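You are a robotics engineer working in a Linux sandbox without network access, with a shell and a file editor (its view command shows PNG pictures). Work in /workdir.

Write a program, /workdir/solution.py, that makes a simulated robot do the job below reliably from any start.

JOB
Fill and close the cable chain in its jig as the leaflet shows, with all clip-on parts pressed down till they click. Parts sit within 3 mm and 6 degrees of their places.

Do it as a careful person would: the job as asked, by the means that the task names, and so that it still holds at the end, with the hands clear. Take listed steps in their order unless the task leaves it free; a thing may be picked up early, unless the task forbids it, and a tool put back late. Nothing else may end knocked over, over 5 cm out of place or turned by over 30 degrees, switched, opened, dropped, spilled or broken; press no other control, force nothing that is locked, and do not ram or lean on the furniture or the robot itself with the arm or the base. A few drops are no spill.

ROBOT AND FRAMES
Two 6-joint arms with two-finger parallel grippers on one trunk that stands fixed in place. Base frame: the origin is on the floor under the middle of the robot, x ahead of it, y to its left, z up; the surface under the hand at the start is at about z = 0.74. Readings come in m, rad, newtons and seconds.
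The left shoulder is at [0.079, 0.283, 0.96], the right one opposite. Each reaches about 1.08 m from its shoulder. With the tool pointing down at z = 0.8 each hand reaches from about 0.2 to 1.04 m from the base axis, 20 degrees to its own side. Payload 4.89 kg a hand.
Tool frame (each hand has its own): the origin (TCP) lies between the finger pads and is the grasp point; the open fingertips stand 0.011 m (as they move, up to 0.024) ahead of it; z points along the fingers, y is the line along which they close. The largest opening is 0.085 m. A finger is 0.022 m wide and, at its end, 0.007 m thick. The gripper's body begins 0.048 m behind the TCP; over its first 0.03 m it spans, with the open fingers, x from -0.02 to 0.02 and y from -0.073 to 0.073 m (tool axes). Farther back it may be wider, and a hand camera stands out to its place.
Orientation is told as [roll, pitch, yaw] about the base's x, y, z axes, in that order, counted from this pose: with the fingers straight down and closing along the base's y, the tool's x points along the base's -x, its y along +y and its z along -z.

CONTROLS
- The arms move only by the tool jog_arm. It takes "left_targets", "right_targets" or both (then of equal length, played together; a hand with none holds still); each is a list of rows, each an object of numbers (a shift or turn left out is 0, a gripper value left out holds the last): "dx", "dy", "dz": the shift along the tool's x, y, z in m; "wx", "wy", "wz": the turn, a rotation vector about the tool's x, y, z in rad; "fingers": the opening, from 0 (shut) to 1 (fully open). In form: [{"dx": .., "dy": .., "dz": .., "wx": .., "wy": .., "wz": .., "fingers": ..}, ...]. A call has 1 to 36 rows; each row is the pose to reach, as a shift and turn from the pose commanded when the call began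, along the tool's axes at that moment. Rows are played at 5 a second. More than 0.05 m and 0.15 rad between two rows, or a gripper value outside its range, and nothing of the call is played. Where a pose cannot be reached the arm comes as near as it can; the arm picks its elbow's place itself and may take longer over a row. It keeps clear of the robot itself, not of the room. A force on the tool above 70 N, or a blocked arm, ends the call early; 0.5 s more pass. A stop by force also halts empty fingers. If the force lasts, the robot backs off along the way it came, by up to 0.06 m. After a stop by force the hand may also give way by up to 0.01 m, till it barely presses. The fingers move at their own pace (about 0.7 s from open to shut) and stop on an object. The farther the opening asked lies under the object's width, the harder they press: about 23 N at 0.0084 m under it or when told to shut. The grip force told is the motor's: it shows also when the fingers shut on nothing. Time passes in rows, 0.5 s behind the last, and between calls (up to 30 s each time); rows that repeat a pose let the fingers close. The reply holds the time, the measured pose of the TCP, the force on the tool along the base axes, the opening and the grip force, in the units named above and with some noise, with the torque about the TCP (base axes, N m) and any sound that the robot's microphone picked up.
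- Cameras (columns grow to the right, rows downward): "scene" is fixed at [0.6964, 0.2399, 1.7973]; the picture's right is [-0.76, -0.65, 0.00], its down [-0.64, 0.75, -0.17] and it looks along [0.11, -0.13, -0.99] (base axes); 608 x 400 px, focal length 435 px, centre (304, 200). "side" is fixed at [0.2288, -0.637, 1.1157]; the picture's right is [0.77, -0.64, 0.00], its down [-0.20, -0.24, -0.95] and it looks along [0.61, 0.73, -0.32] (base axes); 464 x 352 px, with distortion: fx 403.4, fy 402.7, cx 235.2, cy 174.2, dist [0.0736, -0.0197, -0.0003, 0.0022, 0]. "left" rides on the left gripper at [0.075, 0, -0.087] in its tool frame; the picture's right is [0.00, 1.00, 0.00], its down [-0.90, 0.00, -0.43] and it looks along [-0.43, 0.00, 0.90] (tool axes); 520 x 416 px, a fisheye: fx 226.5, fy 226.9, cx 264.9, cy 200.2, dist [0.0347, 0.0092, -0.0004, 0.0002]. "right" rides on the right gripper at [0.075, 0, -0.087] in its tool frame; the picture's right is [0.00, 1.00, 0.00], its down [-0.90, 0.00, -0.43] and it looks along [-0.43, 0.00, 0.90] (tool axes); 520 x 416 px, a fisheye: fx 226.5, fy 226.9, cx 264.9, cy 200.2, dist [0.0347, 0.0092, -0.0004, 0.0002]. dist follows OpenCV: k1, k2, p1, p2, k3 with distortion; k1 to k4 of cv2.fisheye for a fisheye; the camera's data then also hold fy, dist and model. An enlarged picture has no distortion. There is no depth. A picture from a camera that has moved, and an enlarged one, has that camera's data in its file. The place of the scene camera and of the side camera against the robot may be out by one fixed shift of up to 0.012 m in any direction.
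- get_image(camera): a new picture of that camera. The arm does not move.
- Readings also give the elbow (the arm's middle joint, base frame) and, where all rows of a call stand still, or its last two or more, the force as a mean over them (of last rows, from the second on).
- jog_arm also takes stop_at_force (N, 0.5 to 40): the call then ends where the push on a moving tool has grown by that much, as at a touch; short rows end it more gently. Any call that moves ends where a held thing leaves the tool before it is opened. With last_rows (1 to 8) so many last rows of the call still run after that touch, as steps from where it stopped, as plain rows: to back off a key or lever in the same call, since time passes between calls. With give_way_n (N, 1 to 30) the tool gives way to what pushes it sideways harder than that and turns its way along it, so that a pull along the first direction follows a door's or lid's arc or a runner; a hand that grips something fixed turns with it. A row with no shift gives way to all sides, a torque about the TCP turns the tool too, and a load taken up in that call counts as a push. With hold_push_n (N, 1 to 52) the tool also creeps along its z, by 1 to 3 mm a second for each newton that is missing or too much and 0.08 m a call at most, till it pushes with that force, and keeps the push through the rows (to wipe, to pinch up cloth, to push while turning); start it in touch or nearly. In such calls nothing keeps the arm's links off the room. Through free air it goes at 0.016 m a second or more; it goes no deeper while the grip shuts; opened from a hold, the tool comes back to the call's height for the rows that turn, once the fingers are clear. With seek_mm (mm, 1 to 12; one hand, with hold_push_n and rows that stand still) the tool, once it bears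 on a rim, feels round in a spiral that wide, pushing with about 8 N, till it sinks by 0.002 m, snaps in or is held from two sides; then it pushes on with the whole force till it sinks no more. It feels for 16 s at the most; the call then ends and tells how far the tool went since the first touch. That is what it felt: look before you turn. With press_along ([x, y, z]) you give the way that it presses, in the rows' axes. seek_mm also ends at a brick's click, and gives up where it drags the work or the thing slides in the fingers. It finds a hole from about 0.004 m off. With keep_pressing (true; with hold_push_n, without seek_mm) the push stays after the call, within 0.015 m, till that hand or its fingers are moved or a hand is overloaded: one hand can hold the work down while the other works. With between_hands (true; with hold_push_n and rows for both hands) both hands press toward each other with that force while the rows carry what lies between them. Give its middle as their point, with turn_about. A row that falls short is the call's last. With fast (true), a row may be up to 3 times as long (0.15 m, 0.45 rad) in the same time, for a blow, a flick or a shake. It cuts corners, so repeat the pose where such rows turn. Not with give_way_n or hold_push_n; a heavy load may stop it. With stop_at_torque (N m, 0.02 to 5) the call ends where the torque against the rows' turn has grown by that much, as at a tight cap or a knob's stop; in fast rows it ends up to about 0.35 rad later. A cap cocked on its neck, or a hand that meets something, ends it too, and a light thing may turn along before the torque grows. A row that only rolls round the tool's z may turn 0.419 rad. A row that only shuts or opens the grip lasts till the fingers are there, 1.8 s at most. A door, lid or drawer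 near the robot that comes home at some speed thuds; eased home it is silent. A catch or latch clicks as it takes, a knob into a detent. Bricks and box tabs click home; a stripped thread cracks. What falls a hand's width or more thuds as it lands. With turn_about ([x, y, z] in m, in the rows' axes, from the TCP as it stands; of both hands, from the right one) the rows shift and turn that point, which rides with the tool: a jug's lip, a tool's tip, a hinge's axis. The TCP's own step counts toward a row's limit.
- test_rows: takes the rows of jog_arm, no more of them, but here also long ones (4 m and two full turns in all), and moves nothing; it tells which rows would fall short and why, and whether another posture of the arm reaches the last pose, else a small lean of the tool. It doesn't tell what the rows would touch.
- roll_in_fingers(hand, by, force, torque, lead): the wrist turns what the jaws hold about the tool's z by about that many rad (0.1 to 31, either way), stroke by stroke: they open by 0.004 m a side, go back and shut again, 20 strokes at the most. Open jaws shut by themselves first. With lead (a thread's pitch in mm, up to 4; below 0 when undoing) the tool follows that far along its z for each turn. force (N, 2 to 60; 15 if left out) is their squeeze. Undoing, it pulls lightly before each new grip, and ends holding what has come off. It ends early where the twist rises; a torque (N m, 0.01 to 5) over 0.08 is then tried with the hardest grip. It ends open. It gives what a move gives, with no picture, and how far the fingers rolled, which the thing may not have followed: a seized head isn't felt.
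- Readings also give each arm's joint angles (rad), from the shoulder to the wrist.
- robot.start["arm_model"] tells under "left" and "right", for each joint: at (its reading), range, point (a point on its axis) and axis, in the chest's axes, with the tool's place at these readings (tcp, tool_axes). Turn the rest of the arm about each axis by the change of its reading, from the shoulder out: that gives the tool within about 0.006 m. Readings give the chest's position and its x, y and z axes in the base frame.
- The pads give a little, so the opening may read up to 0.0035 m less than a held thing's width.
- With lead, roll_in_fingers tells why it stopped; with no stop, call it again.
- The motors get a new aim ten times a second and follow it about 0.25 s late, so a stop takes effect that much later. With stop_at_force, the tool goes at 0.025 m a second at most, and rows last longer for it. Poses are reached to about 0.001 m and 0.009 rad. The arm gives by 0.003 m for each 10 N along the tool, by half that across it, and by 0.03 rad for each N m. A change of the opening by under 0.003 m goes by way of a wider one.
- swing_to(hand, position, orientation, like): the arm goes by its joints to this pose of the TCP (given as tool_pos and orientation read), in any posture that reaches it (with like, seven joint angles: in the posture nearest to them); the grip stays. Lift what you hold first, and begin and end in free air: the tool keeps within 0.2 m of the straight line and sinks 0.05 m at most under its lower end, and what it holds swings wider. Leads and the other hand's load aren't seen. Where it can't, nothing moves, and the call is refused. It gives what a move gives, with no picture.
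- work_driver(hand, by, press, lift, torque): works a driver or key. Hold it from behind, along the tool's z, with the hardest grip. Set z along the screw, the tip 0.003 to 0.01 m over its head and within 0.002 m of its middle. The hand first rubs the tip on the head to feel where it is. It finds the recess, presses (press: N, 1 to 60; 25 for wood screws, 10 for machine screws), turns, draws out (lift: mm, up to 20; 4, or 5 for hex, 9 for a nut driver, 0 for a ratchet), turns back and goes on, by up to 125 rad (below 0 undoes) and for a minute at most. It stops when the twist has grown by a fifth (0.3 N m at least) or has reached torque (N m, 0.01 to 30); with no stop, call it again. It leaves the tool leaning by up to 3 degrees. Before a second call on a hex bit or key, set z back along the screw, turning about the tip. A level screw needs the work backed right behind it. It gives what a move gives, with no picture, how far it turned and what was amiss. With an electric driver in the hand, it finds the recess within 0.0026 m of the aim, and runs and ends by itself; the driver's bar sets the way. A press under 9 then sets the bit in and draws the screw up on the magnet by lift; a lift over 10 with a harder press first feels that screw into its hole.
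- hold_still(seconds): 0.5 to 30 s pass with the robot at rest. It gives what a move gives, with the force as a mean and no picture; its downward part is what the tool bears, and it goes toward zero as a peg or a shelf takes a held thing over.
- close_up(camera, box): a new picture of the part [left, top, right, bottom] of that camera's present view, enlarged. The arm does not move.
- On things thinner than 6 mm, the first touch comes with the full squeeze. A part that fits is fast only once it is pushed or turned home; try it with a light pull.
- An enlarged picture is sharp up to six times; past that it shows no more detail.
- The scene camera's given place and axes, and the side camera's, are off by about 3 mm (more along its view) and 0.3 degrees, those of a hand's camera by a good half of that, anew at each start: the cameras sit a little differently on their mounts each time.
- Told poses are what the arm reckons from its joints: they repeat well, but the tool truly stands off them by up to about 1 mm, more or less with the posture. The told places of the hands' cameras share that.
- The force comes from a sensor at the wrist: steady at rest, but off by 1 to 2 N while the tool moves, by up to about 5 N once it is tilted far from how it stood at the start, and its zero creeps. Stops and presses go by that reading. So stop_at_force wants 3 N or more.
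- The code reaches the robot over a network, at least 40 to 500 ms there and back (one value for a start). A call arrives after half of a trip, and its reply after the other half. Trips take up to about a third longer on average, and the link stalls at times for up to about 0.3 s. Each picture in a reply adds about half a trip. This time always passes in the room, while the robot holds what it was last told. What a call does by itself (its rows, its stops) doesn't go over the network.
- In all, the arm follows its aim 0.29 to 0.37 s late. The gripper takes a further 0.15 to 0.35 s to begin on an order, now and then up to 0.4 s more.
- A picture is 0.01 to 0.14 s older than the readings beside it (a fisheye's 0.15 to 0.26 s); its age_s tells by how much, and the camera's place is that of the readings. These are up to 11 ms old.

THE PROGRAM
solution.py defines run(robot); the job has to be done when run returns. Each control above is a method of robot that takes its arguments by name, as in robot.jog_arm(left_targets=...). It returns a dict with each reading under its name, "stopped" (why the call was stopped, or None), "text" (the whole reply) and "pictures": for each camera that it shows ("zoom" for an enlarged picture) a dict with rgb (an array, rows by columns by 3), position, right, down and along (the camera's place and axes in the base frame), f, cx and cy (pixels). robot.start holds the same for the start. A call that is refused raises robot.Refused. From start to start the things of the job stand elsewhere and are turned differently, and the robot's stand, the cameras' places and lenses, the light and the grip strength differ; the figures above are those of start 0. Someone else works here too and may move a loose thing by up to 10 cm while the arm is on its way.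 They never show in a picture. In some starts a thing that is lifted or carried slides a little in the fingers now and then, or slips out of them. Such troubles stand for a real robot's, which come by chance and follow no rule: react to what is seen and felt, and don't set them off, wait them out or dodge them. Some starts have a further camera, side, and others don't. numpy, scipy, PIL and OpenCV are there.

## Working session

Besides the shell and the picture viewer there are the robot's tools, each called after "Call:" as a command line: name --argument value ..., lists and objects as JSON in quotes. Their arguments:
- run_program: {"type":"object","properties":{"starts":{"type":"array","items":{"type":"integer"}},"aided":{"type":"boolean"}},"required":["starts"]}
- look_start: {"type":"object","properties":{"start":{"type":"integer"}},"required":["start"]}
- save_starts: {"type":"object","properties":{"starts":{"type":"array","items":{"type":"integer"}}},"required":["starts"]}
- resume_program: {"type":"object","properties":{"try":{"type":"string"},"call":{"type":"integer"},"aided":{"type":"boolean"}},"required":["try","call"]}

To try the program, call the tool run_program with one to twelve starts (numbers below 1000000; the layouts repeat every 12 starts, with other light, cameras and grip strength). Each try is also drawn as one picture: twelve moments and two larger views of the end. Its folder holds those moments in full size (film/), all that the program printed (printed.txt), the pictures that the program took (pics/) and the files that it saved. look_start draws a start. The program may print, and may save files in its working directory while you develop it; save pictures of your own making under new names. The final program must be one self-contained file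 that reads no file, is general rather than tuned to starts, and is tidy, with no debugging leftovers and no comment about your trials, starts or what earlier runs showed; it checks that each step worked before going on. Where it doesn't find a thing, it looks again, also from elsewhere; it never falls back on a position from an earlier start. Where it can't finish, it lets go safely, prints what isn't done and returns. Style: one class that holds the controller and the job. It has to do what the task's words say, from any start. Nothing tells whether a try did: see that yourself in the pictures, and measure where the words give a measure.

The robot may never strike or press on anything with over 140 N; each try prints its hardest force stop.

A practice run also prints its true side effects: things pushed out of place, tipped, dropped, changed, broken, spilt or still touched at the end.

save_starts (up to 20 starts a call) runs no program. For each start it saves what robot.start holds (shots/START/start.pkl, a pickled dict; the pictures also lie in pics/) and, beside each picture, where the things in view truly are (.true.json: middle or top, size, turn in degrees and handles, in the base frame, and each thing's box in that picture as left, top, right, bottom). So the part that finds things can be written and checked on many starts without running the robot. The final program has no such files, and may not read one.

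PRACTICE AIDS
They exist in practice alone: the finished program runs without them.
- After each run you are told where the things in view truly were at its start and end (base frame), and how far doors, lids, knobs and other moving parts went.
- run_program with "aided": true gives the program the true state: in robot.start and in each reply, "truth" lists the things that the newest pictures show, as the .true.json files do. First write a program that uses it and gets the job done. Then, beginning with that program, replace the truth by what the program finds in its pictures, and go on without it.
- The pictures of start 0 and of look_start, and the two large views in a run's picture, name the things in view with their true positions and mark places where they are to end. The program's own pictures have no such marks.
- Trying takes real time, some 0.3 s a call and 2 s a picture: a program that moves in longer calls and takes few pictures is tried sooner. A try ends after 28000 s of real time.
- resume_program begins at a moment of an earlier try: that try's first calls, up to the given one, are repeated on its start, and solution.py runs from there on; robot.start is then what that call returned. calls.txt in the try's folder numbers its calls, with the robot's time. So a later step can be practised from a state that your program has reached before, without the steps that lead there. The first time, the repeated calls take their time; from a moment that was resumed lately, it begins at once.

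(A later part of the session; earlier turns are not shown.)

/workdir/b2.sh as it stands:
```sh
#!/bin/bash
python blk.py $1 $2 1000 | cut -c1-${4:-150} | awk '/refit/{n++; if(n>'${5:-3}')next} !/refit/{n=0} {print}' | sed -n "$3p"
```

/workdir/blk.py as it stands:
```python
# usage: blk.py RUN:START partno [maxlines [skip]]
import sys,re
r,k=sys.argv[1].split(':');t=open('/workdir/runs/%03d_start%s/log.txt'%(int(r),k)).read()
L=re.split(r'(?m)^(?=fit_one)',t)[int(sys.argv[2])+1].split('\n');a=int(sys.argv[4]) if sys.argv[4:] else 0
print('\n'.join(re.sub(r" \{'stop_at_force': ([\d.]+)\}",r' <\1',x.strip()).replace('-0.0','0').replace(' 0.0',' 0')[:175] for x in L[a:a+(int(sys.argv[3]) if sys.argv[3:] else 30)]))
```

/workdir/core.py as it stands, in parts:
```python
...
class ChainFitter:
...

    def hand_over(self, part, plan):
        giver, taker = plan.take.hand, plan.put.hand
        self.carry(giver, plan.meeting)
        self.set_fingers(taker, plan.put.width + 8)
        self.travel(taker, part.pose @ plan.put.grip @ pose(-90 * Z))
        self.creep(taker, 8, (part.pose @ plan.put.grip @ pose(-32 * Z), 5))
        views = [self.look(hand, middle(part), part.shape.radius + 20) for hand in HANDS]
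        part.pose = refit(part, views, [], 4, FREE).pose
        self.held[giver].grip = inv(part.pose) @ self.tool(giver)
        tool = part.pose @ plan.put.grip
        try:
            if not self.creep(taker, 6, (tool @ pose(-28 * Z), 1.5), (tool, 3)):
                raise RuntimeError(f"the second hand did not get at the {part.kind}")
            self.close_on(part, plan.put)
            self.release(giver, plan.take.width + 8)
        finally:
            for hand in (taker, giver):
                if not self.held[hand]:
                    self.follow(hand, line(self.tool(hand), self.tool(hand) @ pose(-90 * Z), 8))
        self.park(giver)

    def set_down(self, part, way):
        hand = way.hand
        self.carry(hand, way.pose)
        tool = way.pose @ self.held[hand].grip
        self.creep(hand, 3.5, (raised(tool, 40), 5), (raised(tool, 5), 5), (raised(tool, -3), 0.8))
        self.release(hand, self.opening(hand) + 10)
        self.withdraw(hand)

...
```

Call:
run_program --starts '[46,47,48,49,50,51]' --aided true

```text
start 46: the program ran to its end; ended at 2237 s after 974 calls; force stops 0; side effects: none; picture: runs/023_start46/film.png
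truly, at the start (base frame, m): strain relief comb middle [0.89, 0.4, 0.766], turned -90.0 degrees; strain relief comb middle [0.89, 0.356, 0.766], turned -90.0 degrees; orange cable length middle [0.975, 0.057, 0.763], turned -91.0 degrees; green cable length middle [1.007, 0.057, 0.761], turned -91.0 degrees; grey cable length middle [1.039, 0.056, 0.762], turned -91.0 degrees; separator middle [0.692, 0.432, 0.768], turned -90.0 degrees; separator middle [0.692, 0.368, 0.768], turned -90.0 degrees; separator middle [0.732, 0.432, 0.768], turned -90.0 degrees; separator middle [0.732, 0.368, 0.768], turned -90.0 degrees; separator middle [0.772, 0.432, 0.768], turned -90.0 degrees; separator middle [0.772, 0.368, 0.768], turned -90.0 degrees; black end bracket middle [0.781, 0.552, 0.758], turned 154.0 degrees; blue end bracket middle [0.702, -0.074, 0.758], turned 63.0 degrees; crossbar middle [0.676, 0.053, 0.746], turned 134.0 degrees; crossbar middle [0.938, -0.148, 0.747], turned 11.0 degrees; crossbar middle [0.799, -0.287, 0.75], turned -9.0 degrees
truly, at the end (base frame, m): strain relief comb middle [0.872, 0.26, 0.77], turned -90.0 degrees; strain relief comb middle [0.87, -0.06, 0.77], turned -90.0 degrees; orange cable length middle [0.898, 0.1, 0.762], turned -90.0 degrees; green cable length middle [0.87, 0.1, 0.76], turned -90.0 degrees; grey cable length middle [0.846, 0.1, 0.761], turned -90.0 degrees; separator middle [0.858, 0.1, 0.766], turned 91.0 degrees; separator middle [0.883, 0.0, 0.766], turned 90.0 degrees; separator middle [0.857, 0.0, 0.766], turned 90.0 degrees; separator middle [0.884, 0.2, 0.766], turned 90.0 degrees; separator middle [0.884, 0.1, 0.766], turned 90.0 degrees; separator middle [0.858, 0.2, 0.766], turned 90.0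 degrees; black end bracket middle [0.871, 0.254, 0.767], turned -90.0 degrees; blue end bracket middle [0.87, -0.054, 0.767], turned -90.0 degrees; crossbar middle [0.871, 0.1, 0.784], turned 90.0 degrees; crossbar middle [0.871, 0.15, 0.784], turned -90.0 degrees; crossbar middle [0.87, 0.0, 0.784], turned 89.0 degrees

start 47: the program ran to its end; ended at 4328 s after 1512 calls; force stops 0; side effects: none; picture: runs/023_start47/film.png
truly, at the start (base frame, m): strain relief comb middle [0.899, 0.236, 0.766], turned -92.0 degrees; strain relief comb middle [0.897, 0.192, 0.766], turned -92.0 degrees; orange cable length middle [0.981, -0.045, 0.763], turned -91.0 degrees; green cable length middle [1.013, -0.045, 0.761], turned -91.0 degrees; grey cable length middle [1.045, -0.046, 0.762], turned -91.0 degrees; separator middle [0.702, 0.275, 0.768], turned -92.0 degrees; separator middle [0.7, 0.211, 0.768], turned -92.0 degrees; separator middle [0.742, 0.274, 0.768], turned -92.0 degrees; separator middle [0.74, 0.21, 0.768], turned -92.0 degrees; separator middle [0.782, 0.272, 0.768], turned -92.0 degrees; separator middle [0.78, 0.208, 0.768], turned -92.0 degrees; black end bracket middle [0.687, 0.058, 0.758], turned 122.0 degrees; blue end bracket middle [0.735, -0.222, 0.758], turned 42.0 degrees; crossbar middle [0.732, -0.061, 0.746], turned 141.0 degrees; crossbar middle [0.85, -0.322, 0.758], turned -24.0 degrees; crossbar middle [0.69, -0.368, 0.758], turned -38.0 degrees
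truly, at the end (base frame, m): strain relief comb middle [0.87, -0.21, 0.77], turned -90.0 degrees; strain relief comb middle [0.869, 0.11, 0.77], turned -89.0 degrees; orange cable length middle [0.897, -0.05, 0.762], turned -90.0 degrees; green cable length middle [0.868, -0.05, 0.76], turned -90.0 degrees; grey cable length middle [0.844, -0.051, 0.761], turned -90.0 degrees; separator middle [0.856, 0.05, 0.766], turned 91.0 degrees; separator middle [0.648, -0.136, 0.743], turned -79.0 degrees; separator middle [0.882, 0.05, 0.766], turned 90.0 degrees; separator middle [0.856, -0.15, 0.766], turned 90.0 degrees; separator middle [0.856, -0.05, 0.766], turned -90.0 degrees; separator middle [0.882, -0.15, 0.766], turned 90.0 degrees; black end bracket middle [0.869, 0.104, 0.767], turned -89.0 degrees; blue end bracket middle [0.87, -0.204, 0.767], turned -89.0 degrees; crossbar middle [0.869, -0.15, 0.784], turned 90.0 degrees; crossbar middle [0.869, -0.05, 0.784], turned -90.0 degrees; crossbar middle [0.799, -0.12, 0.746], turned 180.0 degrees

start 48: the program ran to its end; ended at 1393 s after 541 calls; force stops 0; side effects: none; picture: runs/023_start48/film.png
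truly, at the start (base frame, m): strain relief comb middle [0.933, 0.405, 0.766], turned -91.0 degrees; strain relief comb middle [0.932, 0.361, 0.766], turned -91.0 degrees; orange cable length middle [0.984, 0.13, 0.763], turned -96.0 degrees; green cable length middle [1.016, 0.126, 0.761], turned -96.0 degrees; grey cable length middle [1.048, 0.123, 0.762], turned -96.0 degrees; separator middle [0.736, 0.442, 0.768], turned -91.0 degrees; separator middle [0.734, 0.378, 0.768], turned -91.0 degrees; separator middle [0.776, 0.441, 0.768], turned -91.0 degrees; separator middle [0.774, 0.377, 0.768], turned -91.0 degrees; separator middle [0.816, 0.44, 0.768], turned -91.0 degrees; separator middle [0.814, 0.376, 0.768], turned -91.0 degrees; black end bracket middle [0.726, 0.162, 0.758], turned -108.0 degrees; blue end bracket middle [0.701, 0.054, 0.758], turned -113.0 degrees; crossbar middle [0.696, -0.2, 0.758], turned 0.0 degrees; crossbar middle [1.006, -0.145, 0.746], turned 146.0 degrees; crossbar middle [0.889, -0.128, 0.746], turned 88.0 degrees
truly, at the end (base frame, m): strain relief comb middle [0.933, 0.405, 0.766], turned -91.0 degrees; strain relief comb middle [0.932, 0.361, 0.766], turned -91.0 degrees; orange cable length middle [0.984, 0.13, 0.763], turned -96.0 degrees; green cable length middle [1.016, 0.126, 0.761], turned -96.0 degrees; grey cable length middle [1.048, 0.123, 0.762], turned -96.0 degrees; separator middle [0.884, 0.0, 0.766], turned 91.0 degrees; separator middle [0.858, 0.0, 0.766], turned -89.0 degrees; separator middle [0.884, 0.1, 0.766], turned 90.0 degrees; separator middle [0.857, 0.2, 0.766], turned 91.0 degrees; separator middle [0.858, 0.1, 0.766], turned 90.0 degrees; separator middle [0.883, 0.2, 0.766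], turned 91.0 degrees; black end bracket middle [0.87, 0.253, 0.767], turned -89.0 degrees; blue end bracket middle [0.792, 0.027, 0.784], turned -92.0 degrees; crossbar middle [0.696, -0.2, 0.758], turned 0.0 degrees; crossbar middle [1.006, -0.145, 0.746], turned 146.0 degrees; crossbar middle [0.889, -0.128, 0.746], turned 88.0 degrees

start 49: the program ran to its end; ended at 2588 s after 1005 calls; force stops 0; side effects: none; picture: runs/023_start49/film.png
truly, at the start (base frame, m): strain relief comb middle [0.876, 0.147, 0.766], turned -88.0 degrees; strain relief comb middle [0.878, 0.103, 0.766], turned -88.0 degrees; orange cable length middle [0.998, -0.113, 0.763], turned -90.0 degrees; green cable length middle [1.03, -0.113, 0.761], turned -90.0 degrees; grey cable length middle [1.062, -0.113, 0.762], turned -90.0 degrees; separator middle [0.677, 0.171, 0.768], turned -88.0 degrees; separator middle [0.68, 0.107, 0.768], turned -88.0 degrees; separator middle [0.717, 0.173, 0.768], turned -88.0 degrees; separator middle [0.72, 0.109, 0.768], turned -88.0 degrees; separator middle [0.757, 0.175, 0.768], turned -88.0 degrees; separator middle [0.76, 0.111, 0.768], turned -88.0 degrees; black end bracket middle [0.755, -0.116, 0.758], turned -6.0 degrees; blue end bracket middle [0.706, -0.241, 0.758], turned 69.0 degrees; crossbar middle [0.699, -0.417, 0.756], turned 169.0 degrees; crossbar middle [0.748, -0.45, 0.758], turned 0.0 degrees; crossbar middle [1.054, -0.367, 0.746], turned 31.0 degrees
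truly, at the end (base frame, m): strain relief comb middle [0.869, 0.01, 0.77], turned -90.0 degrees; strain relief comb middle [0.869, -0.31, 0.77], turned -90.0 degrees; orange cable length middle [0.895, -0.15, 0.762], turned -90.0 degrees; green cable length middle [0.87, -0.15, 0.76], turned -90.0 degrees; grey cable length middle [0.843, -0.149, 0.761], turned -90.0 degrees; separator middle [0.882, -0.15, 0.766], turned -90.0 degrees; separator middle [0.882, -0.05, 0.766], turned -90.0 degrees; separator middle [0.856, -0.05, 0.766], turned -90.0 degrees; separator middle [0.882, -0.25, 0.766], turned -90.0 degrees; separator middle [0.856, -0.15, 0.766], turned 90.0 degrees; separator middle [0.856, -0.25, 0.766], turned -90.0 degrees; black end bracket middle [0.869, 0.004, 0.767], turned -90.0 degrees; blue end bracket middle [0.869, -0.304, 0.767], turned -90.0 degrees; crossbar middle [0.869, -0.1, 0.784], turned 90.0 degrees; crossbar middle [0.869, -0.2, 0.784], turned 90.0 degrees; crossbar middle [0.869, -0.15, 0.784], turned 90.0 degrees

start 50: the program ran to its end; ended at 2519 s after 1056 calls; force stops 0; side effects: none; picture: runs/023_start50/film.png
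truly, at the start (base frame, m): strain relief comb middle [0.889, 0.425, 0.766], turned -91.0 degrees; strain relief comb middle [0.889, 0.381, 0.766], turned -91.0 degrees; orange cable length middle [0.994, 0.138, 0.763], turned -87.0 degrees; green cable length middle [1.026, 0.14, 0.761], turned -87.0 degrees; grey cable length middle [1.058, 0.141, 0.762], turned -87.0 degrees; separator middle [0.692, 0.458, 0.768], turned -91.0 degrees; separator middle [0.691, 0.394, 0.768], turned -91.0 degrees; separator middle [0.732, 0.458, 0.768], turned -91.0 degrees; separator middle [0.731, 0.394, 0.768], turned -91.0 degrees; separator middle [0.772, 0.458, 0.768], turned -91.0 degrees; separator middle [0.771, 0.394, 0.768], turned -91.0 degrees; black end bracket middle [0.742, 0.187, 0.758], turned -148.0 degrees; blue end bracket middle [0.682, 0.027, 0.758], turned -123.0 degrees; crossbar middle [0.775, -0.073, 0.746], turned -165.0 degrees; crossbar middle [0.634, -0.184, 0.746], turned 1.0 degrees; crossbar middle [1.026, -0.175, 0.746], turned 45.0 degrees
truly, at the end (base frame, m): strain relief comb middle [0.869, 0.26, 0.77], turned -90.0 degrees; strain relief comb middle [0.87, -0.061, 0.77], turned -90.0 degrees; orange cable length middle [0.897, 0.099, 0.762], turned -90.0 degrees; green cable length middle [0.869, 0.1, 0.76], turned -90.0 degrees; grey cable length middle [0.845, 0.099, 0.761], turned -90.0 degrees; separator middle [0.856, 0.1, 0.766], turned 90.0 degrees; separator middle [0.882, 0.2, 0.766], turned 90.0 degrees; separator middle [0.856, 0.2, 0.766], turned 90.0 degrees; separator middle [0.856, 0.0, 0.766], turned 90.0 degrees; separator middle [0.882, 0.1, 0.766], turned 90.0 degrees; separator middle [0.882, 0.0, 0.766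], turned -81.0 degrees; black end bracket middle [0.869, 0.254, 0.767], turned -90.0 degrees; blue end bracket middle [0.869, -0.054, 0.767], turned -90.0 degrees; crossbar middle [0.869, 0.1, 0.784], turned 90.0 degrees; crossbar middle [0.869, 0.15, 0.784], turned 90.0 degrees; crossbar middle [0.869, 0.2, 0.784], turned 90.0 degrees

start 51: the program ran to its end; ended at 2818 s after 1049 calls; force stops 0; side effects: none; picture: runs/023_start51/film.png
truly, at the start (base frame, m): strain relief comb middle [0.906, 0.253, 0.766], turned -80.0 degrees; strain relief comb middle [0.914, 0.21, 0.766], turned -80.0 degrees; orange cable length middle [0.995, -0.142, 0.763], turned -93.0 degrees; green cable length middle [1.027, -0.144, 0.761], turned -93.0 degrees; grey cable length middle [1.059, -0.145, 0.762], turned -93.0 degrees; separator middle [0.706, 0.25, 0.768], turned -80.0 degrees; separator middle [0.717, 0.187, 0.768], turned -80.0 degrees; separator middle [0.745, 0.257, 0.768], turned -80.0 degrees; separator middle [0.756, 0.194, 0.768], turned -80.0 degrees; separator middle [0.784, 0.264, 0.768], turned -80.0 degrees; separator middle [0.796, 0.201, 0.768], turned -80.0 degrees; black end bracket middle [0.732, -0.045, 0.758], turned 71.0 degrees; blue end bracket middle [0.696, -0.199, 0.758], turned 122.0 degrees; crossbar middle [0.675, -0.316, 0.75], turned -33.0 degrees; crossbar middle [1.06, -0.41, 0.746], turned -63.0 degrees; crossbar middle [0.832, -0.54, 0.746], turned -60.0 degrees
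truly, at the end (base frame, m): strain relief comb middle [0.87, 0.06, 0.77], turned -90.0 degrees; strain relief comb middle [0.87, -0.26, 0.771], turned -90.0 degrees; orange cable length middle [0.897, -0.101, 0.762], turned -90.0 degrees; green cable length middle [0.873, -0.099, 0.76], turned -90.0 degrees; grey cable length middle [0.844, -0.1, 0.761], turned -90.0 degrees; separator middle [0.857, -0.2, 0.766], turned 90.0 degrees; separator middle [0.883, -0.1, 0.766], turned -90.0 degrees; separator middle [0.857, -0.1, 0.766], turned 90.0 degrees; separator middle [0.883, -0.2, 0.766], turned 90.0 degrees; separator middle [0.857, 0.0, 0.767], turned -84.0 degrees; separator middle [0.883, 0.0, 0.766], turned 90.0 degrees; black end bracket middle [0.87, 0.054, 0.767], turned -90.0 degrees; blue end bracket middle [0.87, -0.254, 0.768], turned -90.0 degrees; crossbar middle [0.87, 0.001, 0.785], turned -90.0 degrees; crossbar middle [0.87, -0.05, 0.784], turned 90.0 degrees; crossbar middle [0.87, -0.15, 0.784], turned -90.0 degrees
```

```bash
cd /workdir; python summ.py 23 | sed 's/SEAT insert DROPPED ! slipped out of/DROP/; s/hand_over //g; s/ set_down//g; s/ insert//g' | grep -v 'DROP | SEAT$' | grep -v 'DROP | PASS_TO_SEAT$'
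```

```text
== 46 layout 10 19 parts c946 t2180 real2780 cpu440 MB483 | The chain is filled and closed.
   0 separator c48 F2 cost0 | SEAT review_hold
   5 separator c288 F1 cost8 | SEAT ! slipped out of | PASS_TO_SEAT
   6 black bracket c359 F2 cost1 | SEAT ! slipped out of | SEAT ! slipped out of | SEAT ! is no longer where it was | STAND | SEAT
   8 comb c517 F1 cost0 | DROP | press_home |
== 47 layout 11 19 parts c1459 t4215 real4753 cpu1489 MB504 | The chain is filled and closed.
   3 separator c143 F9 cost3 | DROP | survey SEAT ! did not close on | SEAT review_hold review_hold !the chain is no longer where it was review_hold | PASS_TO_SEAT ! did not close on | PASS | PASS_TO_SEAT !something is in the way above | PASS !something is in the way above | PASS_TO_SEAT !something is in the way above SKIP
   12 grey cable c980 F1 cost3 | SEAT ! met something on their way down to | SEAT |
   15 crossbar c1113 F5 cost4 | DROP | FETCH ! did not close on | nudge | nudge | nudge | nudge | nudge | nudge SKIP
   16 crossbar c1286 F3 cost3 | DROP | PASS_TO_SEAT ! met something on their way down to | PASS | SEAT
== 48 layout 0 8 parts c331 t732 real971 cpu164 MB277 | ABORT
   0 separator c45 F1 cost8 | DROP | PASS_TO_SEAT review_hold
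   2 separator c148 F2 cost0 | SEAT
   7 blue bracket c331 F4 cost3 | SEAT ! is no longer where it was | DROP | SEAT ! did not close on | STAND ! met something on their way down to | SEAT ! met something on their way down to | PASS_TO_SEAT ! met something on their way down to | STAND ! met something on their way down to | SEAT ! did not close on SKIP
== 49 layout 1 19 parts c933 t2398 real2953 cpu491 MB515 | The chain is filled and closed.
   8 comb c367 F4 cost0 | SEAT review_hold
   9 comb c412 F4 cost1 | SEAT review_hold
   11 green cable c512 F0 cost2 | LAY DROPPED ! slipped out of | SEAT |
   12 grey cable c593 F0 cost2 | DROP | SEAT |
== 50 layout 2 19 parts c1002 t2392 real3064 cpu573 MB511 | The chain is filled and closed.
   0 separator c48 F2 cost0 | SEAT review_hold
   1 separator c90 F2 cost0 | SEAT
   4 separator c175 F3 cost0 | DROP | SEAT review_hold
   5 separator c254 F1 cost0 | DROP | survey survey survey ! is nowhere to be seen | press_home |
   6 black bracket c419 F2 cost1 | SEAT review_hold
   9 comb c519 F3 cost0 | SEAT review_hold
   11 green cable c612 F0 cost2 | LAY DROPPED ! slipped out of | SEAT |
   15 crossbar c828 F2 cost5 | SEAT ! slipped out of | SEAT
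   18 marker c1002 F1 cost4 | DROP | press_home |
== 51 layout 3 19 parts c858 t2109 real2775 cpu508 MB484 | The chain is filled and closed.
   9 comb c409 F3 cost0 | STAND | SEAT
   16 crossbar c756 F2 cost1 | DROP | STAND | SEAT
   18 marker c858 F4 cost4 | DROP | nudge | nudge | nudge | FETCH ! is no longer where it was | nudge | nudge | nudge SKIP  
```

```bash
cd /workdir && ./b2.sh 23:50 5 '9,200' 170 3 | grep -v 'ERR?' | grep -v survey; ./b2.sh 23:51 18 '9,200' 150 1 | grep -v 'shut w0.0'
```

```text
insert separator left cost 0.3+0.2 w3.2/8.2 tilt 15 tip[0.1 0 28.4]  c271
DROPPED at row 14
Trying again: the separator slipped out of the fingers.
check_chain c272
refit#260 chain q0.89 m2909 [870.1 99.2 748.5][0.7 -0.1 -90.0] moved [-0.4 -0.6 -0.1][-0.1 -0.7 0]
advance separator  c278
refit#262 tray q0.59 m2625 [800.0 425.4 740.0][0 0 -0.5] moved [0.3 1.1 0][0.0 0 0.2]
refit#264 tray q0.66 m2805 [800.0 424.4 740.0][0 0 -0.5] moved [0 -1.0 0][0 0 0.1]
refit#266 tray q0.62 m2735 [800.0 425.3 740.0][0 0 -0.5] moved [0.0 1.0 0][0.0 0 -0.1]
refit#268 tray q0.62 m2930 [799.9 425.2 740.0][0 0 -0.5] moved [-0.1 -0.1 0][0 0 0]
refit#270 tray q0.68 m2796 [799.9 425.3 739.9][0 0 -0.6] moved [0.1 0.1 0][0.0 0 -0.1]
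refit#284 tray q0.60 m577 [799.4 424.4 739.9][0 0 -0.5] moved [-0.6 -0.9 0][0 0 0.1]
match#290 blue bracket q0.87 m686 [682.3 26.6 740.0][0 0 -123.1] 1s ERR [0.3 -0.4 0.3] yaw -123.0 tilt 0
Trying again: the separator is nowhere to be seen.
check_chain c381
refit#294 chain q0.90 m3001 [870.1 99.0 748.7][0.6 -0.1 -90.0] moved [-0.4 -0.8 0.2][-0.1 -0.5 0.1]
advance separator  c387
refit#296 tray q0.59 m2733 [800.0 425.4 739.9][0 0 -0.5] moved [0.7 1.0 0][0 0 -0.1]
match#298 separator q0.86 m99 [882.9 -0.8 750.7][0 0 99.0] 2s P0.69 ERR [-0.1 0.2 1.2] yaw -81.0 tilt 0
MISFIT separator [0.6 -0.2 1.8] 9.1
refit#299 chain q0.83 m1336 [870.3 99.5 748.4][0.4 -0.1 -90.2] moved [-0.1 -0.3 -0.2][-0.1 -0.3 -0.1]
refit#300 separator q0.86 m101 [883.0 -0.8 749.3][-0.4 0.1 99.0] moved [0 0 -1.4][-0.1 -0.4 -0.1] ERR [-0.1 0.3 -0.2] yaw -81.0 tilt 0
MISFIT separator [0.2 0 0.3] 9.1
press_home separator c403
shut w0.0 F[-0.6 -0.6 0.3]
c408 left [887.3 -6.7 808.4][0 -8.8 -60.2] F[-0.3 -0.5 2.2] w0.0 <8 heard: snap FORCE
advance separator  c410
match#301 separator q0.86 m95 [883.0 0.4 750.4][0 0 99.0] 2s P0.63 ERR [0.0 1.4 1.9] yaw -81.0 tilt 0
MISFIT separator [-0.6 -0.1 1.5] 9.1
refit#302 chain q0.84 m2070 [870.1 100.0 748.8][0.4 -0.1 -90.0] moved [-0.2 0.2 0.3][-0.1 -0.4 0]
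refit#303 separator q0.86 m95 [883.2 0.5 748.3][-0.5 -0.3 99.0] moved [0.0 0 -2.1][0.3 -0.5 0] ERR [0.0 1.4 -0.2] yaw -81.0 tilt 0
MISFIT separator [-0.4 0.1 -1.1] 9.1

insert marker right cost 1.3+0.4 w15.4/20.4 tilt 45 tip[0.0 0 14.7]  c877
DROPPED at row 26
Trying again: the marker slipped out of the fingers.
check_chain c878
refit#376 chain q0.79 m1164 [869.7 -100.3 748.9][0.2 0 -90.1] moved [-0.6 -0.5 0.5][0 -0.2 -0.1]
advance marker  c884
likely#377 marker q0.00 m0 [858.9 -20.6 765.0][98.7 90.0 0] [857.5 -30.0] [842.5 170.0] [910.0 700.0] [590.0 662.5]
match#378 marker q0.92 m98 [859.2 -38.7 769.9][87.1 29.7 176.8] 19s P0.62
nudge marker c894
c899 right [858.8 -23.1 804.2][-0.1 -0.3 0] F[-0.3 0.2 1.1] w0.0 <4 FORCE
advance marker  c902
match#379 marker q0.90 m84 [858.5 -37.0 767.0][87.6 32.2 177.6] 2s P0.52
nudge marker c911
advance marker  c919
match#380 marker q0.81 m57 [861.5 -30.7 765.4][91.1 44.3 -178.6] 21s P0.87
nudge marker c928
c936 right [841.1 -32.7 814.6][-0.2 -0.5 90.1] F[0.0 5.8 -0.6] w0.0 <25 heard: pop
advance marker  c936
match#381 marker q0.50 m-13 [861.8 -32.0 775.9][-21.8 79.0 71.7] 18s P0.74
likely#382 marker q0.00 m0 [865.0 -22.5 754.0][0.0 0 0] [865.0 -22.5] [870.0 27.5] [875.0 -240.0] [842.5 170.0]
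match#383 marker q0.64 m-7 [861.6 -30.8 758.8][86.1 90.0 176.5] 19s P0.75
match#384 marker q0.74 m-4 [861.7 -10.8 781.4][87.8 -15.6 -0.7] 19s P0.75
pick_up marker fetch 18.5 c962
take marker right cost 1.6+1.9 w26.0/29.5 tilt 0 tip[-0.4 -2.1 13.4] c962
refit#385 marker q0.20 m-29 [861.6 -12.2 781.5][87.8 -15.6 -0.7] moved [0 -1.4 0.1][0.0 0 0]
Trying again: the marker is no longer where it was.
check_chain c967
refit#386 chain q0.77 m1153 [870.6 -100.2 749.0][0.2 -0.1 -90.0] moved [0.3 -0.4 0.6][-0.1 -0.2 0]
advance marker  c973
match#387 marker q0.52 m-17 [859.3 -36.5 783.7][-119.6 60.1 -32.7] 14s P0.68
likely#388 marker q0.00 m0 [865.0 -22.5 754.0][0.0 0 0] [865.0 -22.5] [870.0 27.5] [875.0 -237.5] [842.5 170.0]
match#389 marker q0.56 m-18 [863.4 -29.9 773.8][-92.9 56.5 -3.5] 15s P0.70
match#390 marker q0.63 m10 [861.2 -30.8 757.9][76.3 87.7 168.1] 15s P0.74
match#391 marker q0.59 m-21 [857.1 -30.3 784.3][98.0 -72.8 173.2] 16s P0.61
nudge marker c1005
c1010 left [855.1 -27.1 794.3][0.2 -0.1 -89.9] F[0.7 0.5 1.8] w0.0 <4 FORCE
advance marker  c1013
match#392 marker q0.82 m-3 [859.9 -33.0 758.7][64.7 87.0 157.1] 1s P0.84
nudge marker c1022
c1027 right [853.6 -24.3 793.8][-0.1 -0.1 90.3] F[-0.5 -0.2 0.5] w0.0 <4 FORCE
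advance marker  c1030
match#393 marker q0.85 m7 [859.1 -37.9 758.5][-92.9 90.0 0] 1s P0.74
nudge marker c1039
c1044 right [852.9 -22.9 794.0][0.0 0.3 90.3] F[-1.3 1.1 0.9] w0.0 <4 FORCE
c1047 right [850.7 -15.0 818.8][0.0 0.2 90.3] F[-0.5 0.6 -0.9] w0.0 <25 heard: pop, pop
SKIP marker
The chain is filled and closed.
```

```bash
cd /workdir && ./b2.sh 23:48 7 '14,70' 160 1 | grep -v ' chain q' | grep -v check_chain
```

```text
pick_up blue bracket seat 3.1 c373
take blue bracket right cost 0+0.9 w4.0/16.0 tilt 0 tip[27.5 -43.5 20.3] c373
refit#264 blue bracket q0.89 m316 [697.4 143.4 740.1][0.0 0 -105.2] moved [0.4 0.1 0.2][0 0 -0.2] ERR [0.4 -0.6 0.4] yaw -105.0 tilt 0
shut w3.8 F[-1.0 0.5 0.4]
insert blue bracket right cost 0.1+0.9 w4.0/9.0 tilt 0 tip[27.5 -43.5 20.3]  c383
DROPPED at row 9
Trying again: the blue bracket slipped out of the fingers.
advance blue bracket  c392
likely#266 blue bracket q0.00 m0 [767.4 19.4 799.5][-90.0 0 7.6] [765.0 37.5] [752.5 47.5] [790.0 -2.5] [760.0 -2.5] ERR [-29.0 10.5 14.5] yaw -86.0 tilt 45
match#267 blue bracket q0.80 m677 [806.4 27.2 772.3][44.7 0.2 -86.2] 27s P0.91 ERR [-0.4 -0.7 0.3] yaw -86.0 tilt 45
pick_up blue bracket seat 6.5 c402
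take blue bracket right cost 1.4+0.9 w4.0/16.0 tilt 45 tip[27.5 -43.5 20.3] c402
refit#268 blue bracket q0.84 m188 [806.7 27.5 772.2][44.8 0.1 -85.9] moved [0.3 0.3 -0.2][-0.1 -0.1 0.3] ERR [-0.1 -0.4 0.1] yaw -86.0 tilt 45
shut w0.0 F[0.7 1.5 0.2]
Trying again: the fingers did not close on the blue bracket as they should.
advance blue bracket  c418
match#270 blue bracket q0.79 m696 [808.0 28.0 772.8][45.4 0 -88.4] 25s P0.90 ERR [0 -0.4 -0.4] yaw -88.0 tilt 46
pick_up blue bracket stand 7.4 c427
take blue bracket right cost 1.5+0.9 w4.0/16.0 tilt 45 tip[-12.5 -43.5 25.8] c427
refit#271 blue bracket q0.86 m267 [808.1 27.7 772.7][45.5 0 -88.5] moved [0.1 -0.2 -0.1][0 -0.1 -0.1] ERR [0.1 -0.6 -0.5] yaw -88.0 tilt 46
c435 right [740.8 38.4 787.6][-45.6 0.2 91.3] F[0.9 1.4 -1.4] w16.0 <4 FORCE
Trying again: the fingers met something on their way down to the blue bracket.
advance blue bracket  c443
match#273 blue bracket q0.84 m706 [810.7 27.1 774.2][47.5 0.1 -89.1] 3s P0.88 ERR [0.2 -0.1 0.5] yaw -89.0 tilt 48
pick_up blue bracket seat 9.0 c452
take blue bracket right cost 1.6+0.9 w4.0/16.0 tilt 49 tip[24.9 43.5 20.3] c452
refit#274 blue bracket q0.88 m362 [810.1 27.3 774.2][47.6 0 -89.2] moved [-0.6 0.2 0][0 0 -0.1] ERR [-0.4 0 0.5] yaw -89.0 tilt 48
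c460 right [808.9 -4.2 855.1][48.7 9.8 -78.2] F[1.8 1.3 -0.3] w16.0 <4 FORCE
Trying again: the fingers met something on their way down to the blue bracket.
advance blue bracket  c468
match#276 blue bracket q0.79 m657 [810.5 26.7 774.2][47.0 -0.1 -89.7] 24s P0.89 ERR [0.1 -0.3 0.6] yaw -90.0 tilt 47
pick_up blue bracket pass to seat 9.2 c477
take blue bracket left cost 2.1+1.0 w4.0/16.0 tilt 61 tip[22.3 43.5 18.4] c477
refit#277 blue bracket q0.80 m302 [809.7 26.2 773.3][47.1 0 -89.6] moved [-0.8 -0.5 -0.9][0.0 -0.1 0.1] ERR [-0.7 -0.8 -0.3] yaw -90.0 tilt 47
c483 left [813.8 -13.4 849.5][56.7 28.7 -53.5] F[-0.8 2.7 -0.1] w15.7 <4 FORCE
Trying again: the fingers met something on their way down to the blue bracket.
advance blue bracket  c489
match#279 blue bracket q0.77 m685 [806.6 27.5 769.8][44.0 0 -87.2] 24s P0.91 ERR [-0.1 -0.1 -2.1] yaw -87.0 tilt 44
pick_up blue bracket stand 9.3 c498
take blue bracket right cost 1.4+0.9 w4.0/16.0 tilt 44 tip[-12.5 43.5 25.8] c498
refit#280 blue bracket q0.75 m280 [807.4 28.0 770.3][43.9 0 -87.1] moved [0.9 0.4 0.5][0 0.1 0.1] ERR [0.8 0.3 -1.6] yaw -87.0 tilt 44
c506 right [802.7 40.7 850.9][-43.9 0.1 93.0] F[0.8 2.0 0.9] w15.7 <4 FORCE
Trying again: the fingers met something on their way down to the blue bracket.
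advance blue bracket  c514
match#282 blue bracket q0.84 m709 [802.7 27.0 770.3][40.9 -0.1 -91.6] 26s P0.89 ERR [-0.3 -0.6 0.1] yaw -91.0 tilt 41
```

```bash
cd /workdir && ./b2.sh 23:47 3 '9,200' 150 1 | grep -v ' tray q' | grep -v check_chain | grep -v "q0\.[0-4].*ERR?" | grep -v 'chain q0.[6-9]' | head -90
```

```text
insert separator right cost 0.1+0.0 w3.2/8.2 tilt 0 tip[-0.5 0 24.0]  c162
DROPPED at row 12
Trying again: the separator slipped out of the fingers.
advance separator  c169
survey  True  c227 t608 real903 cpu265 MB275
match#239 separator q0.50 m24 [688.1 102.3 744.4][94.5 0 -57.0] 0s ERR?
match#241 separator q0.58 m15 [697.2 132.2 751.0][-91.9 90.0 124.5] 0s ERR?
match#244 separator q0.50 m35 [657.7 107.5 751.3][-59.7 83.7 -32.6] 11s ERR?
match#250 separator q0.55 m43 [657.1 81.6 740.6][-0.6 -2.3 121.0] 11s ERR?
pick_up separator seat 2.2 c252
take separator right cost 0.1+0.0 w3.2/15.2 tilt 2 tip[-0.5 0 24.0] c252
shut w8.5 F[0.9 0 0.8]
Trying again: the fingers did not close on the separator as they should.
advance separator  c268
match#257 separator q0.51 m2 [637.7 113.4 740.9][-3.9 -2.7 120.8] 21s P1.00 ERR?
match#259 black bracket q-0.30 m-633 [714.3 88.3 793.9][-176.4 -5.6 -149.1] 2s ERR?
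match#268 black bracket q-0.18 m-535 [698.4 66.1 793.1][2.8 -8.2 33.1] 2s ERR?
match#271 separator q0.52 m25 [636.9 112.7 743.4][-1.5 -1.6 123.3] 16s P1.00 ERR?
match#275 separator q0.54 m20 [710.2 156.4 740.5][2.1 1.6 121.1] 16s P1.00 ERR?
match#277 separator q0.54 m25 [710.7 156.6 740.6][0.7 2.5 122.1] 16s P1.00 ERR?
pick_up separator seat 4.2 c334
take separator right cost 0.1+0.0 w3.2/15.2 tilt 3 tip[-0.5 0 24.0] c334
shut w4.0 F[0.5 0.2 0.8]
insert separator right cost 0.1+0.0 w3.2/8.2 tilt 0 tip[-0.5 0 24.0]  c344
review_hold right  c347
c355 right [857.5 -150.3 839.2][-0.2 -0.1 89.9] F[0.2 0 0.5] w4.0 <5 FORCE
c357 right [857.1 -150.3 839.1][-0.2 0 89.9] F[1.0 -0.4 0.9] w4.0 <5 FORCE
review_hold right  c361
c369 right [857.6 -150.9 836.6][-0.2 0.4 89.9] F[0.0 0 1.1] w4.0 <5 FORCE
c371 right [857.6 -150.9 836.6][-0.1 0.4 89.9] F[0.0 0.1 0.7] w4.0 <5 FORCE
Trying again: the chain is no longer where it was.
set_down separator  c374
review_hold right  c377
c385 right [669.4 -149.9 790.2][-0.2 -0.4 90.0] F[0.1 -0.2 0.6] w4.0 <3.5 FORCE
advance separator  c393
match#321 separator q0.60 m33 [669.7 -146.5 751.4][52.9 82.1 -35.5] 17s P1.00 ERR?
pick_up separator pass to seat 7.5 c423
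take separator left cost 0.2+0.9 w3.2/15.2 tilt 8 tip[5.0 0 25.5] c423
shut w9.2 F[-2.4 -0.1 5.0]
Trying again: the fingers did not close on the separator as they should.
advance separator  c439
match#329 blue bracket q0.92 m514 [734.9 -222.5 740.0][0 0 41.4] 1s ERR [-0.1 -0.5 0.2] yaw 42.0 tilt 0
match#335 black bracket q02 m-1370 [692.1 48.0 740.7][-0.8 -3.3 -80.4] 2s ERR?
match#336 separator q0.82 m103 [757.4 16.1 751.7][176.4 86.8 -48.2] 2s P0.99 ERR [-0.1 -0.6 -0.2] yaw 136.0 tilt 92
pick_up separator pass 8.8 c493
take separator left cost 0+0.8 w3.2/15.2 tilt 3 tip[5.0 0 21.5] c493
refit#337 separator q0.98 m61 [757.1 16.3 751.7][-176.5 -86.8 132.1] moved [-0.3 0.2 0][0.0 0 0.1] ERR [-0.4 -0.4 -0.3] yaw 136.0 tilt 92
shut w3.2 F[-2.1 -1.2 0.3]
hand_over separator pass 8.8 c503
refit#338 separator q0.84 m11 [670.3 -150.5 848.9][-7.4 -35.1 82.8] moved [-0.4 0 0.1][0 0.8 0] ERR [-0.2 -0.1 -0.9] yaw 83.0 tilt 35
shut w3.2 F[0.5 -0.3 -0.1]
set_down separator right cost 0+0.3 w3.2/15.2 tilt 0 tip[-12.5 0 14.5] c518
refit#340 separator q0.90 m41 [670.0 -150.3 820.0][-0.2 0.6 -135.7] moved [-0.1 0 -0.2][-0.1 -0.6 0.1] ERR [0.9 -0.5 -0.5] yaw -136.0 tilt 1
c522 right [678.7 -141.8 810.7][-0.1 0.6 43.9] F[-0.4 -0.2 1.4] w3.2 <3.5 FORCE
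advance separator  c524
match#341 separator q0.69 m144 [664.6 -132.4 744.5][94.5 0 -79.7] 16s P1.00 ERR [-0.6 0.5 0.1] yaw -79.0 tilt 95
pick_up separator pass to seat 8.0 c533
take separator left cost 0.2+0.8 w22.0/34.0 tilt 5 tip[0.0 2.0 0] c533
c539 left [664.2 -133.4 799.5][-0.2 -4.6 10.3] F[-1.5 0.5 1.6] w34.1 <6 FORCE
Trying again: something is in the way above the separator.
advance separator  c545
match#343 separator q0.73 m155 [664.9 -132.5 744.5][94.5 0 -79.2] 16s P1.00 ERR [-0.2 0.3 0.1] yaw -79.0 tilt 95
pick_up separator pass 11.6 c554
take separator left cost 1.5+1.1 w22.0/34.0 tilt 10 tip[0.0 2.3 0.3] c554
c560 left [670.0 -131.7 800.0][-0.3 10.2 10.8] F[-1.4 0.2 1.5] w34.1 <6 FORCE
Trying again: something is in the way above the separator.
advance separator  c566
match#345 separator q0.76 m150 [664.6 -132.4 744.5][94.5 0 -79.3] 16s P1.00 ERR [-0.5 0.3 0.2] yaw -79.0 tilt 95
pick_up separator pass to seat 11.9 c575
take separator left cost 1.9+0.9 w22.0/34.0 tilt 20 tip[0.0 0.6 -0.6] c575
c581 left [657.9 -134.1 797.9][-0.3 -20.1 10.7] F[-1.6 0.2 1.1] w34.1 <6 FORCE
Trying again: something is in the way above the separator.
SKIP separator
```

```bash
cd /workdir && ./b2.sh 23:47 15 '9,200' 150 1 | grep -v ' tray q' | grep -v check_chain | grep -v "q0\.[0-4].*ERR?" | grep -v 'chain q0.[6-9]' | grep -v 'advance\|shut w0.0'| head -40
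```

```text
insert crossbar right cost 0.9+0.6 w19.8/24.8 tilt 0 tip[0.0 -24.0 5.1]  c1130
DROPPED at row 19
Trying again: the crossbar slipped out of the fingers.
likely#473 crossbar q0.00 m0 [790.0 -105.0 754.0][0.0 0 0] [790.0 -105.0] [792.5 -135.0] [805.0 -105.0] [660.0 -352.5] ERR [-5.0 0 14.1] yaw -175.0 ti
match#474 crossbar q0.78 m407 [732.1 -61.1 740.0][0 0 141.2] 1s ERR [0.1 -0.1 0.1] yaw 141.0 tilt 0
match#475 crossbar q0.79 m383 [794.7 -105.5 752.2][-180.0 0 4.9] 17s P1.00 ERR [-0.3 -0.5 0.1] yaw -175.0 tilt 180
pick_up crossbar fetch 19.4 c1147
take crossbar left cost 0.5+3.9 w37.0/49.0 tilt 0 tip[-8.7 -36.7 11.0] c1147
refit#476 crossbar q0.82 m90 [794.3 -105.1 752.1][180.0 0 4.8] moved [-0.5 0.4 -0.1][0 0 -0.1] ERR [-0.7 -0.1 0] yaw -175.0 tilt 180
Trying again: the fingers did not close on the crossbar as they should.
match#478 crossbar q0.58 m295 [799.9 -120.0 752.1][178.9 -6.2 0] 14s P0.87 ERR [0.6 -0.2 0.1] yaw 180.0 tilt 180
likely#479 crossbar q0.00 m0 [795.0 -120.0 754.0][0.0 0 0] [795.0 -120.0] [795.0 -135.0] [805.0 -117.5] [660.0 -352.5] ERR [-5.0 0 14.1] yaw 180.0 til
match#480 crossbar q0.64 m287 [800.4 -120.9 752.3][180.0 0 179.9] 15s P0.88 ERR [0.4 -0.9 0.2] yaw 180.0 tilt 180
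match#481 crossbar q0.62 m258 [800.1 -120.4 752.2][-180.0 0 179.8] 15s P0.89 ERR [0.1 -0.4 0.1] yaw 180.0 tilt 180
match#482 crossbar q0.64 m278 [800.3 -120.5 752.2][180.0 0 179.8] 15s P0.88 ERR [0.3 -0.5 0.2] yaw 180.0 tilt 180
nudge crossbar c1193
c1198 right [794.2 -114.7 768.7][0.1 -0.1 0.2] F[0.1 -0.8 1.5] w0.0 <4 FORCE
match#483 crossbar q0.72 m294 [800.6 -120.5 752.1][-180.0 0 179.9] 15s P0.86
nudge crossbar c1210
c1215 right [794.3 -115.0 768.9][-0.1 -0.1 0.3] F[1.3 -0.3 1.3] w0.0 <4 FORCE
match#484 crossbar q0.70 m313 [799.0 -120.4 752.3][-180.0 0 179.8] 15s P0.95
nudge crossbar c1227
c1232 right [793.0 -114.4 769.1][0.1 0.1 0] F[0.4 -0.5 1.4] w0.0 <4 FORCE
match#485 crossbar q0.76 m345 [799.3 -120.4 752.2][180.0 0 -0.2] 2s P0.94 ERR [0.3 -0.4 0.1] yaw 180.0 tilt 180
nudge crossbar c1244
c1249 right [793.0 -114.9 768.8][0.3 -0.3 0] F[0.1 -0.7 1.1] w0.0 <4 FORCE
match#486 crossbar q0.73 m334 [799.0 -120.5 752.3][180.0 0 -0.2] 16s P0.95
nudge crossbar c1261
c1266 right [793.3 -114.6 769.1][0.2 0.1 -0.2] F[0.7 -0.4 1.5] w0.0 <4 FORCE
match#487 crossbar q0.80 m347 [800.6 -120.6 753.5][179.6 8.7 -0.2] 15s P0.93
nudge crossbar c1278
SKIP crossbar
```

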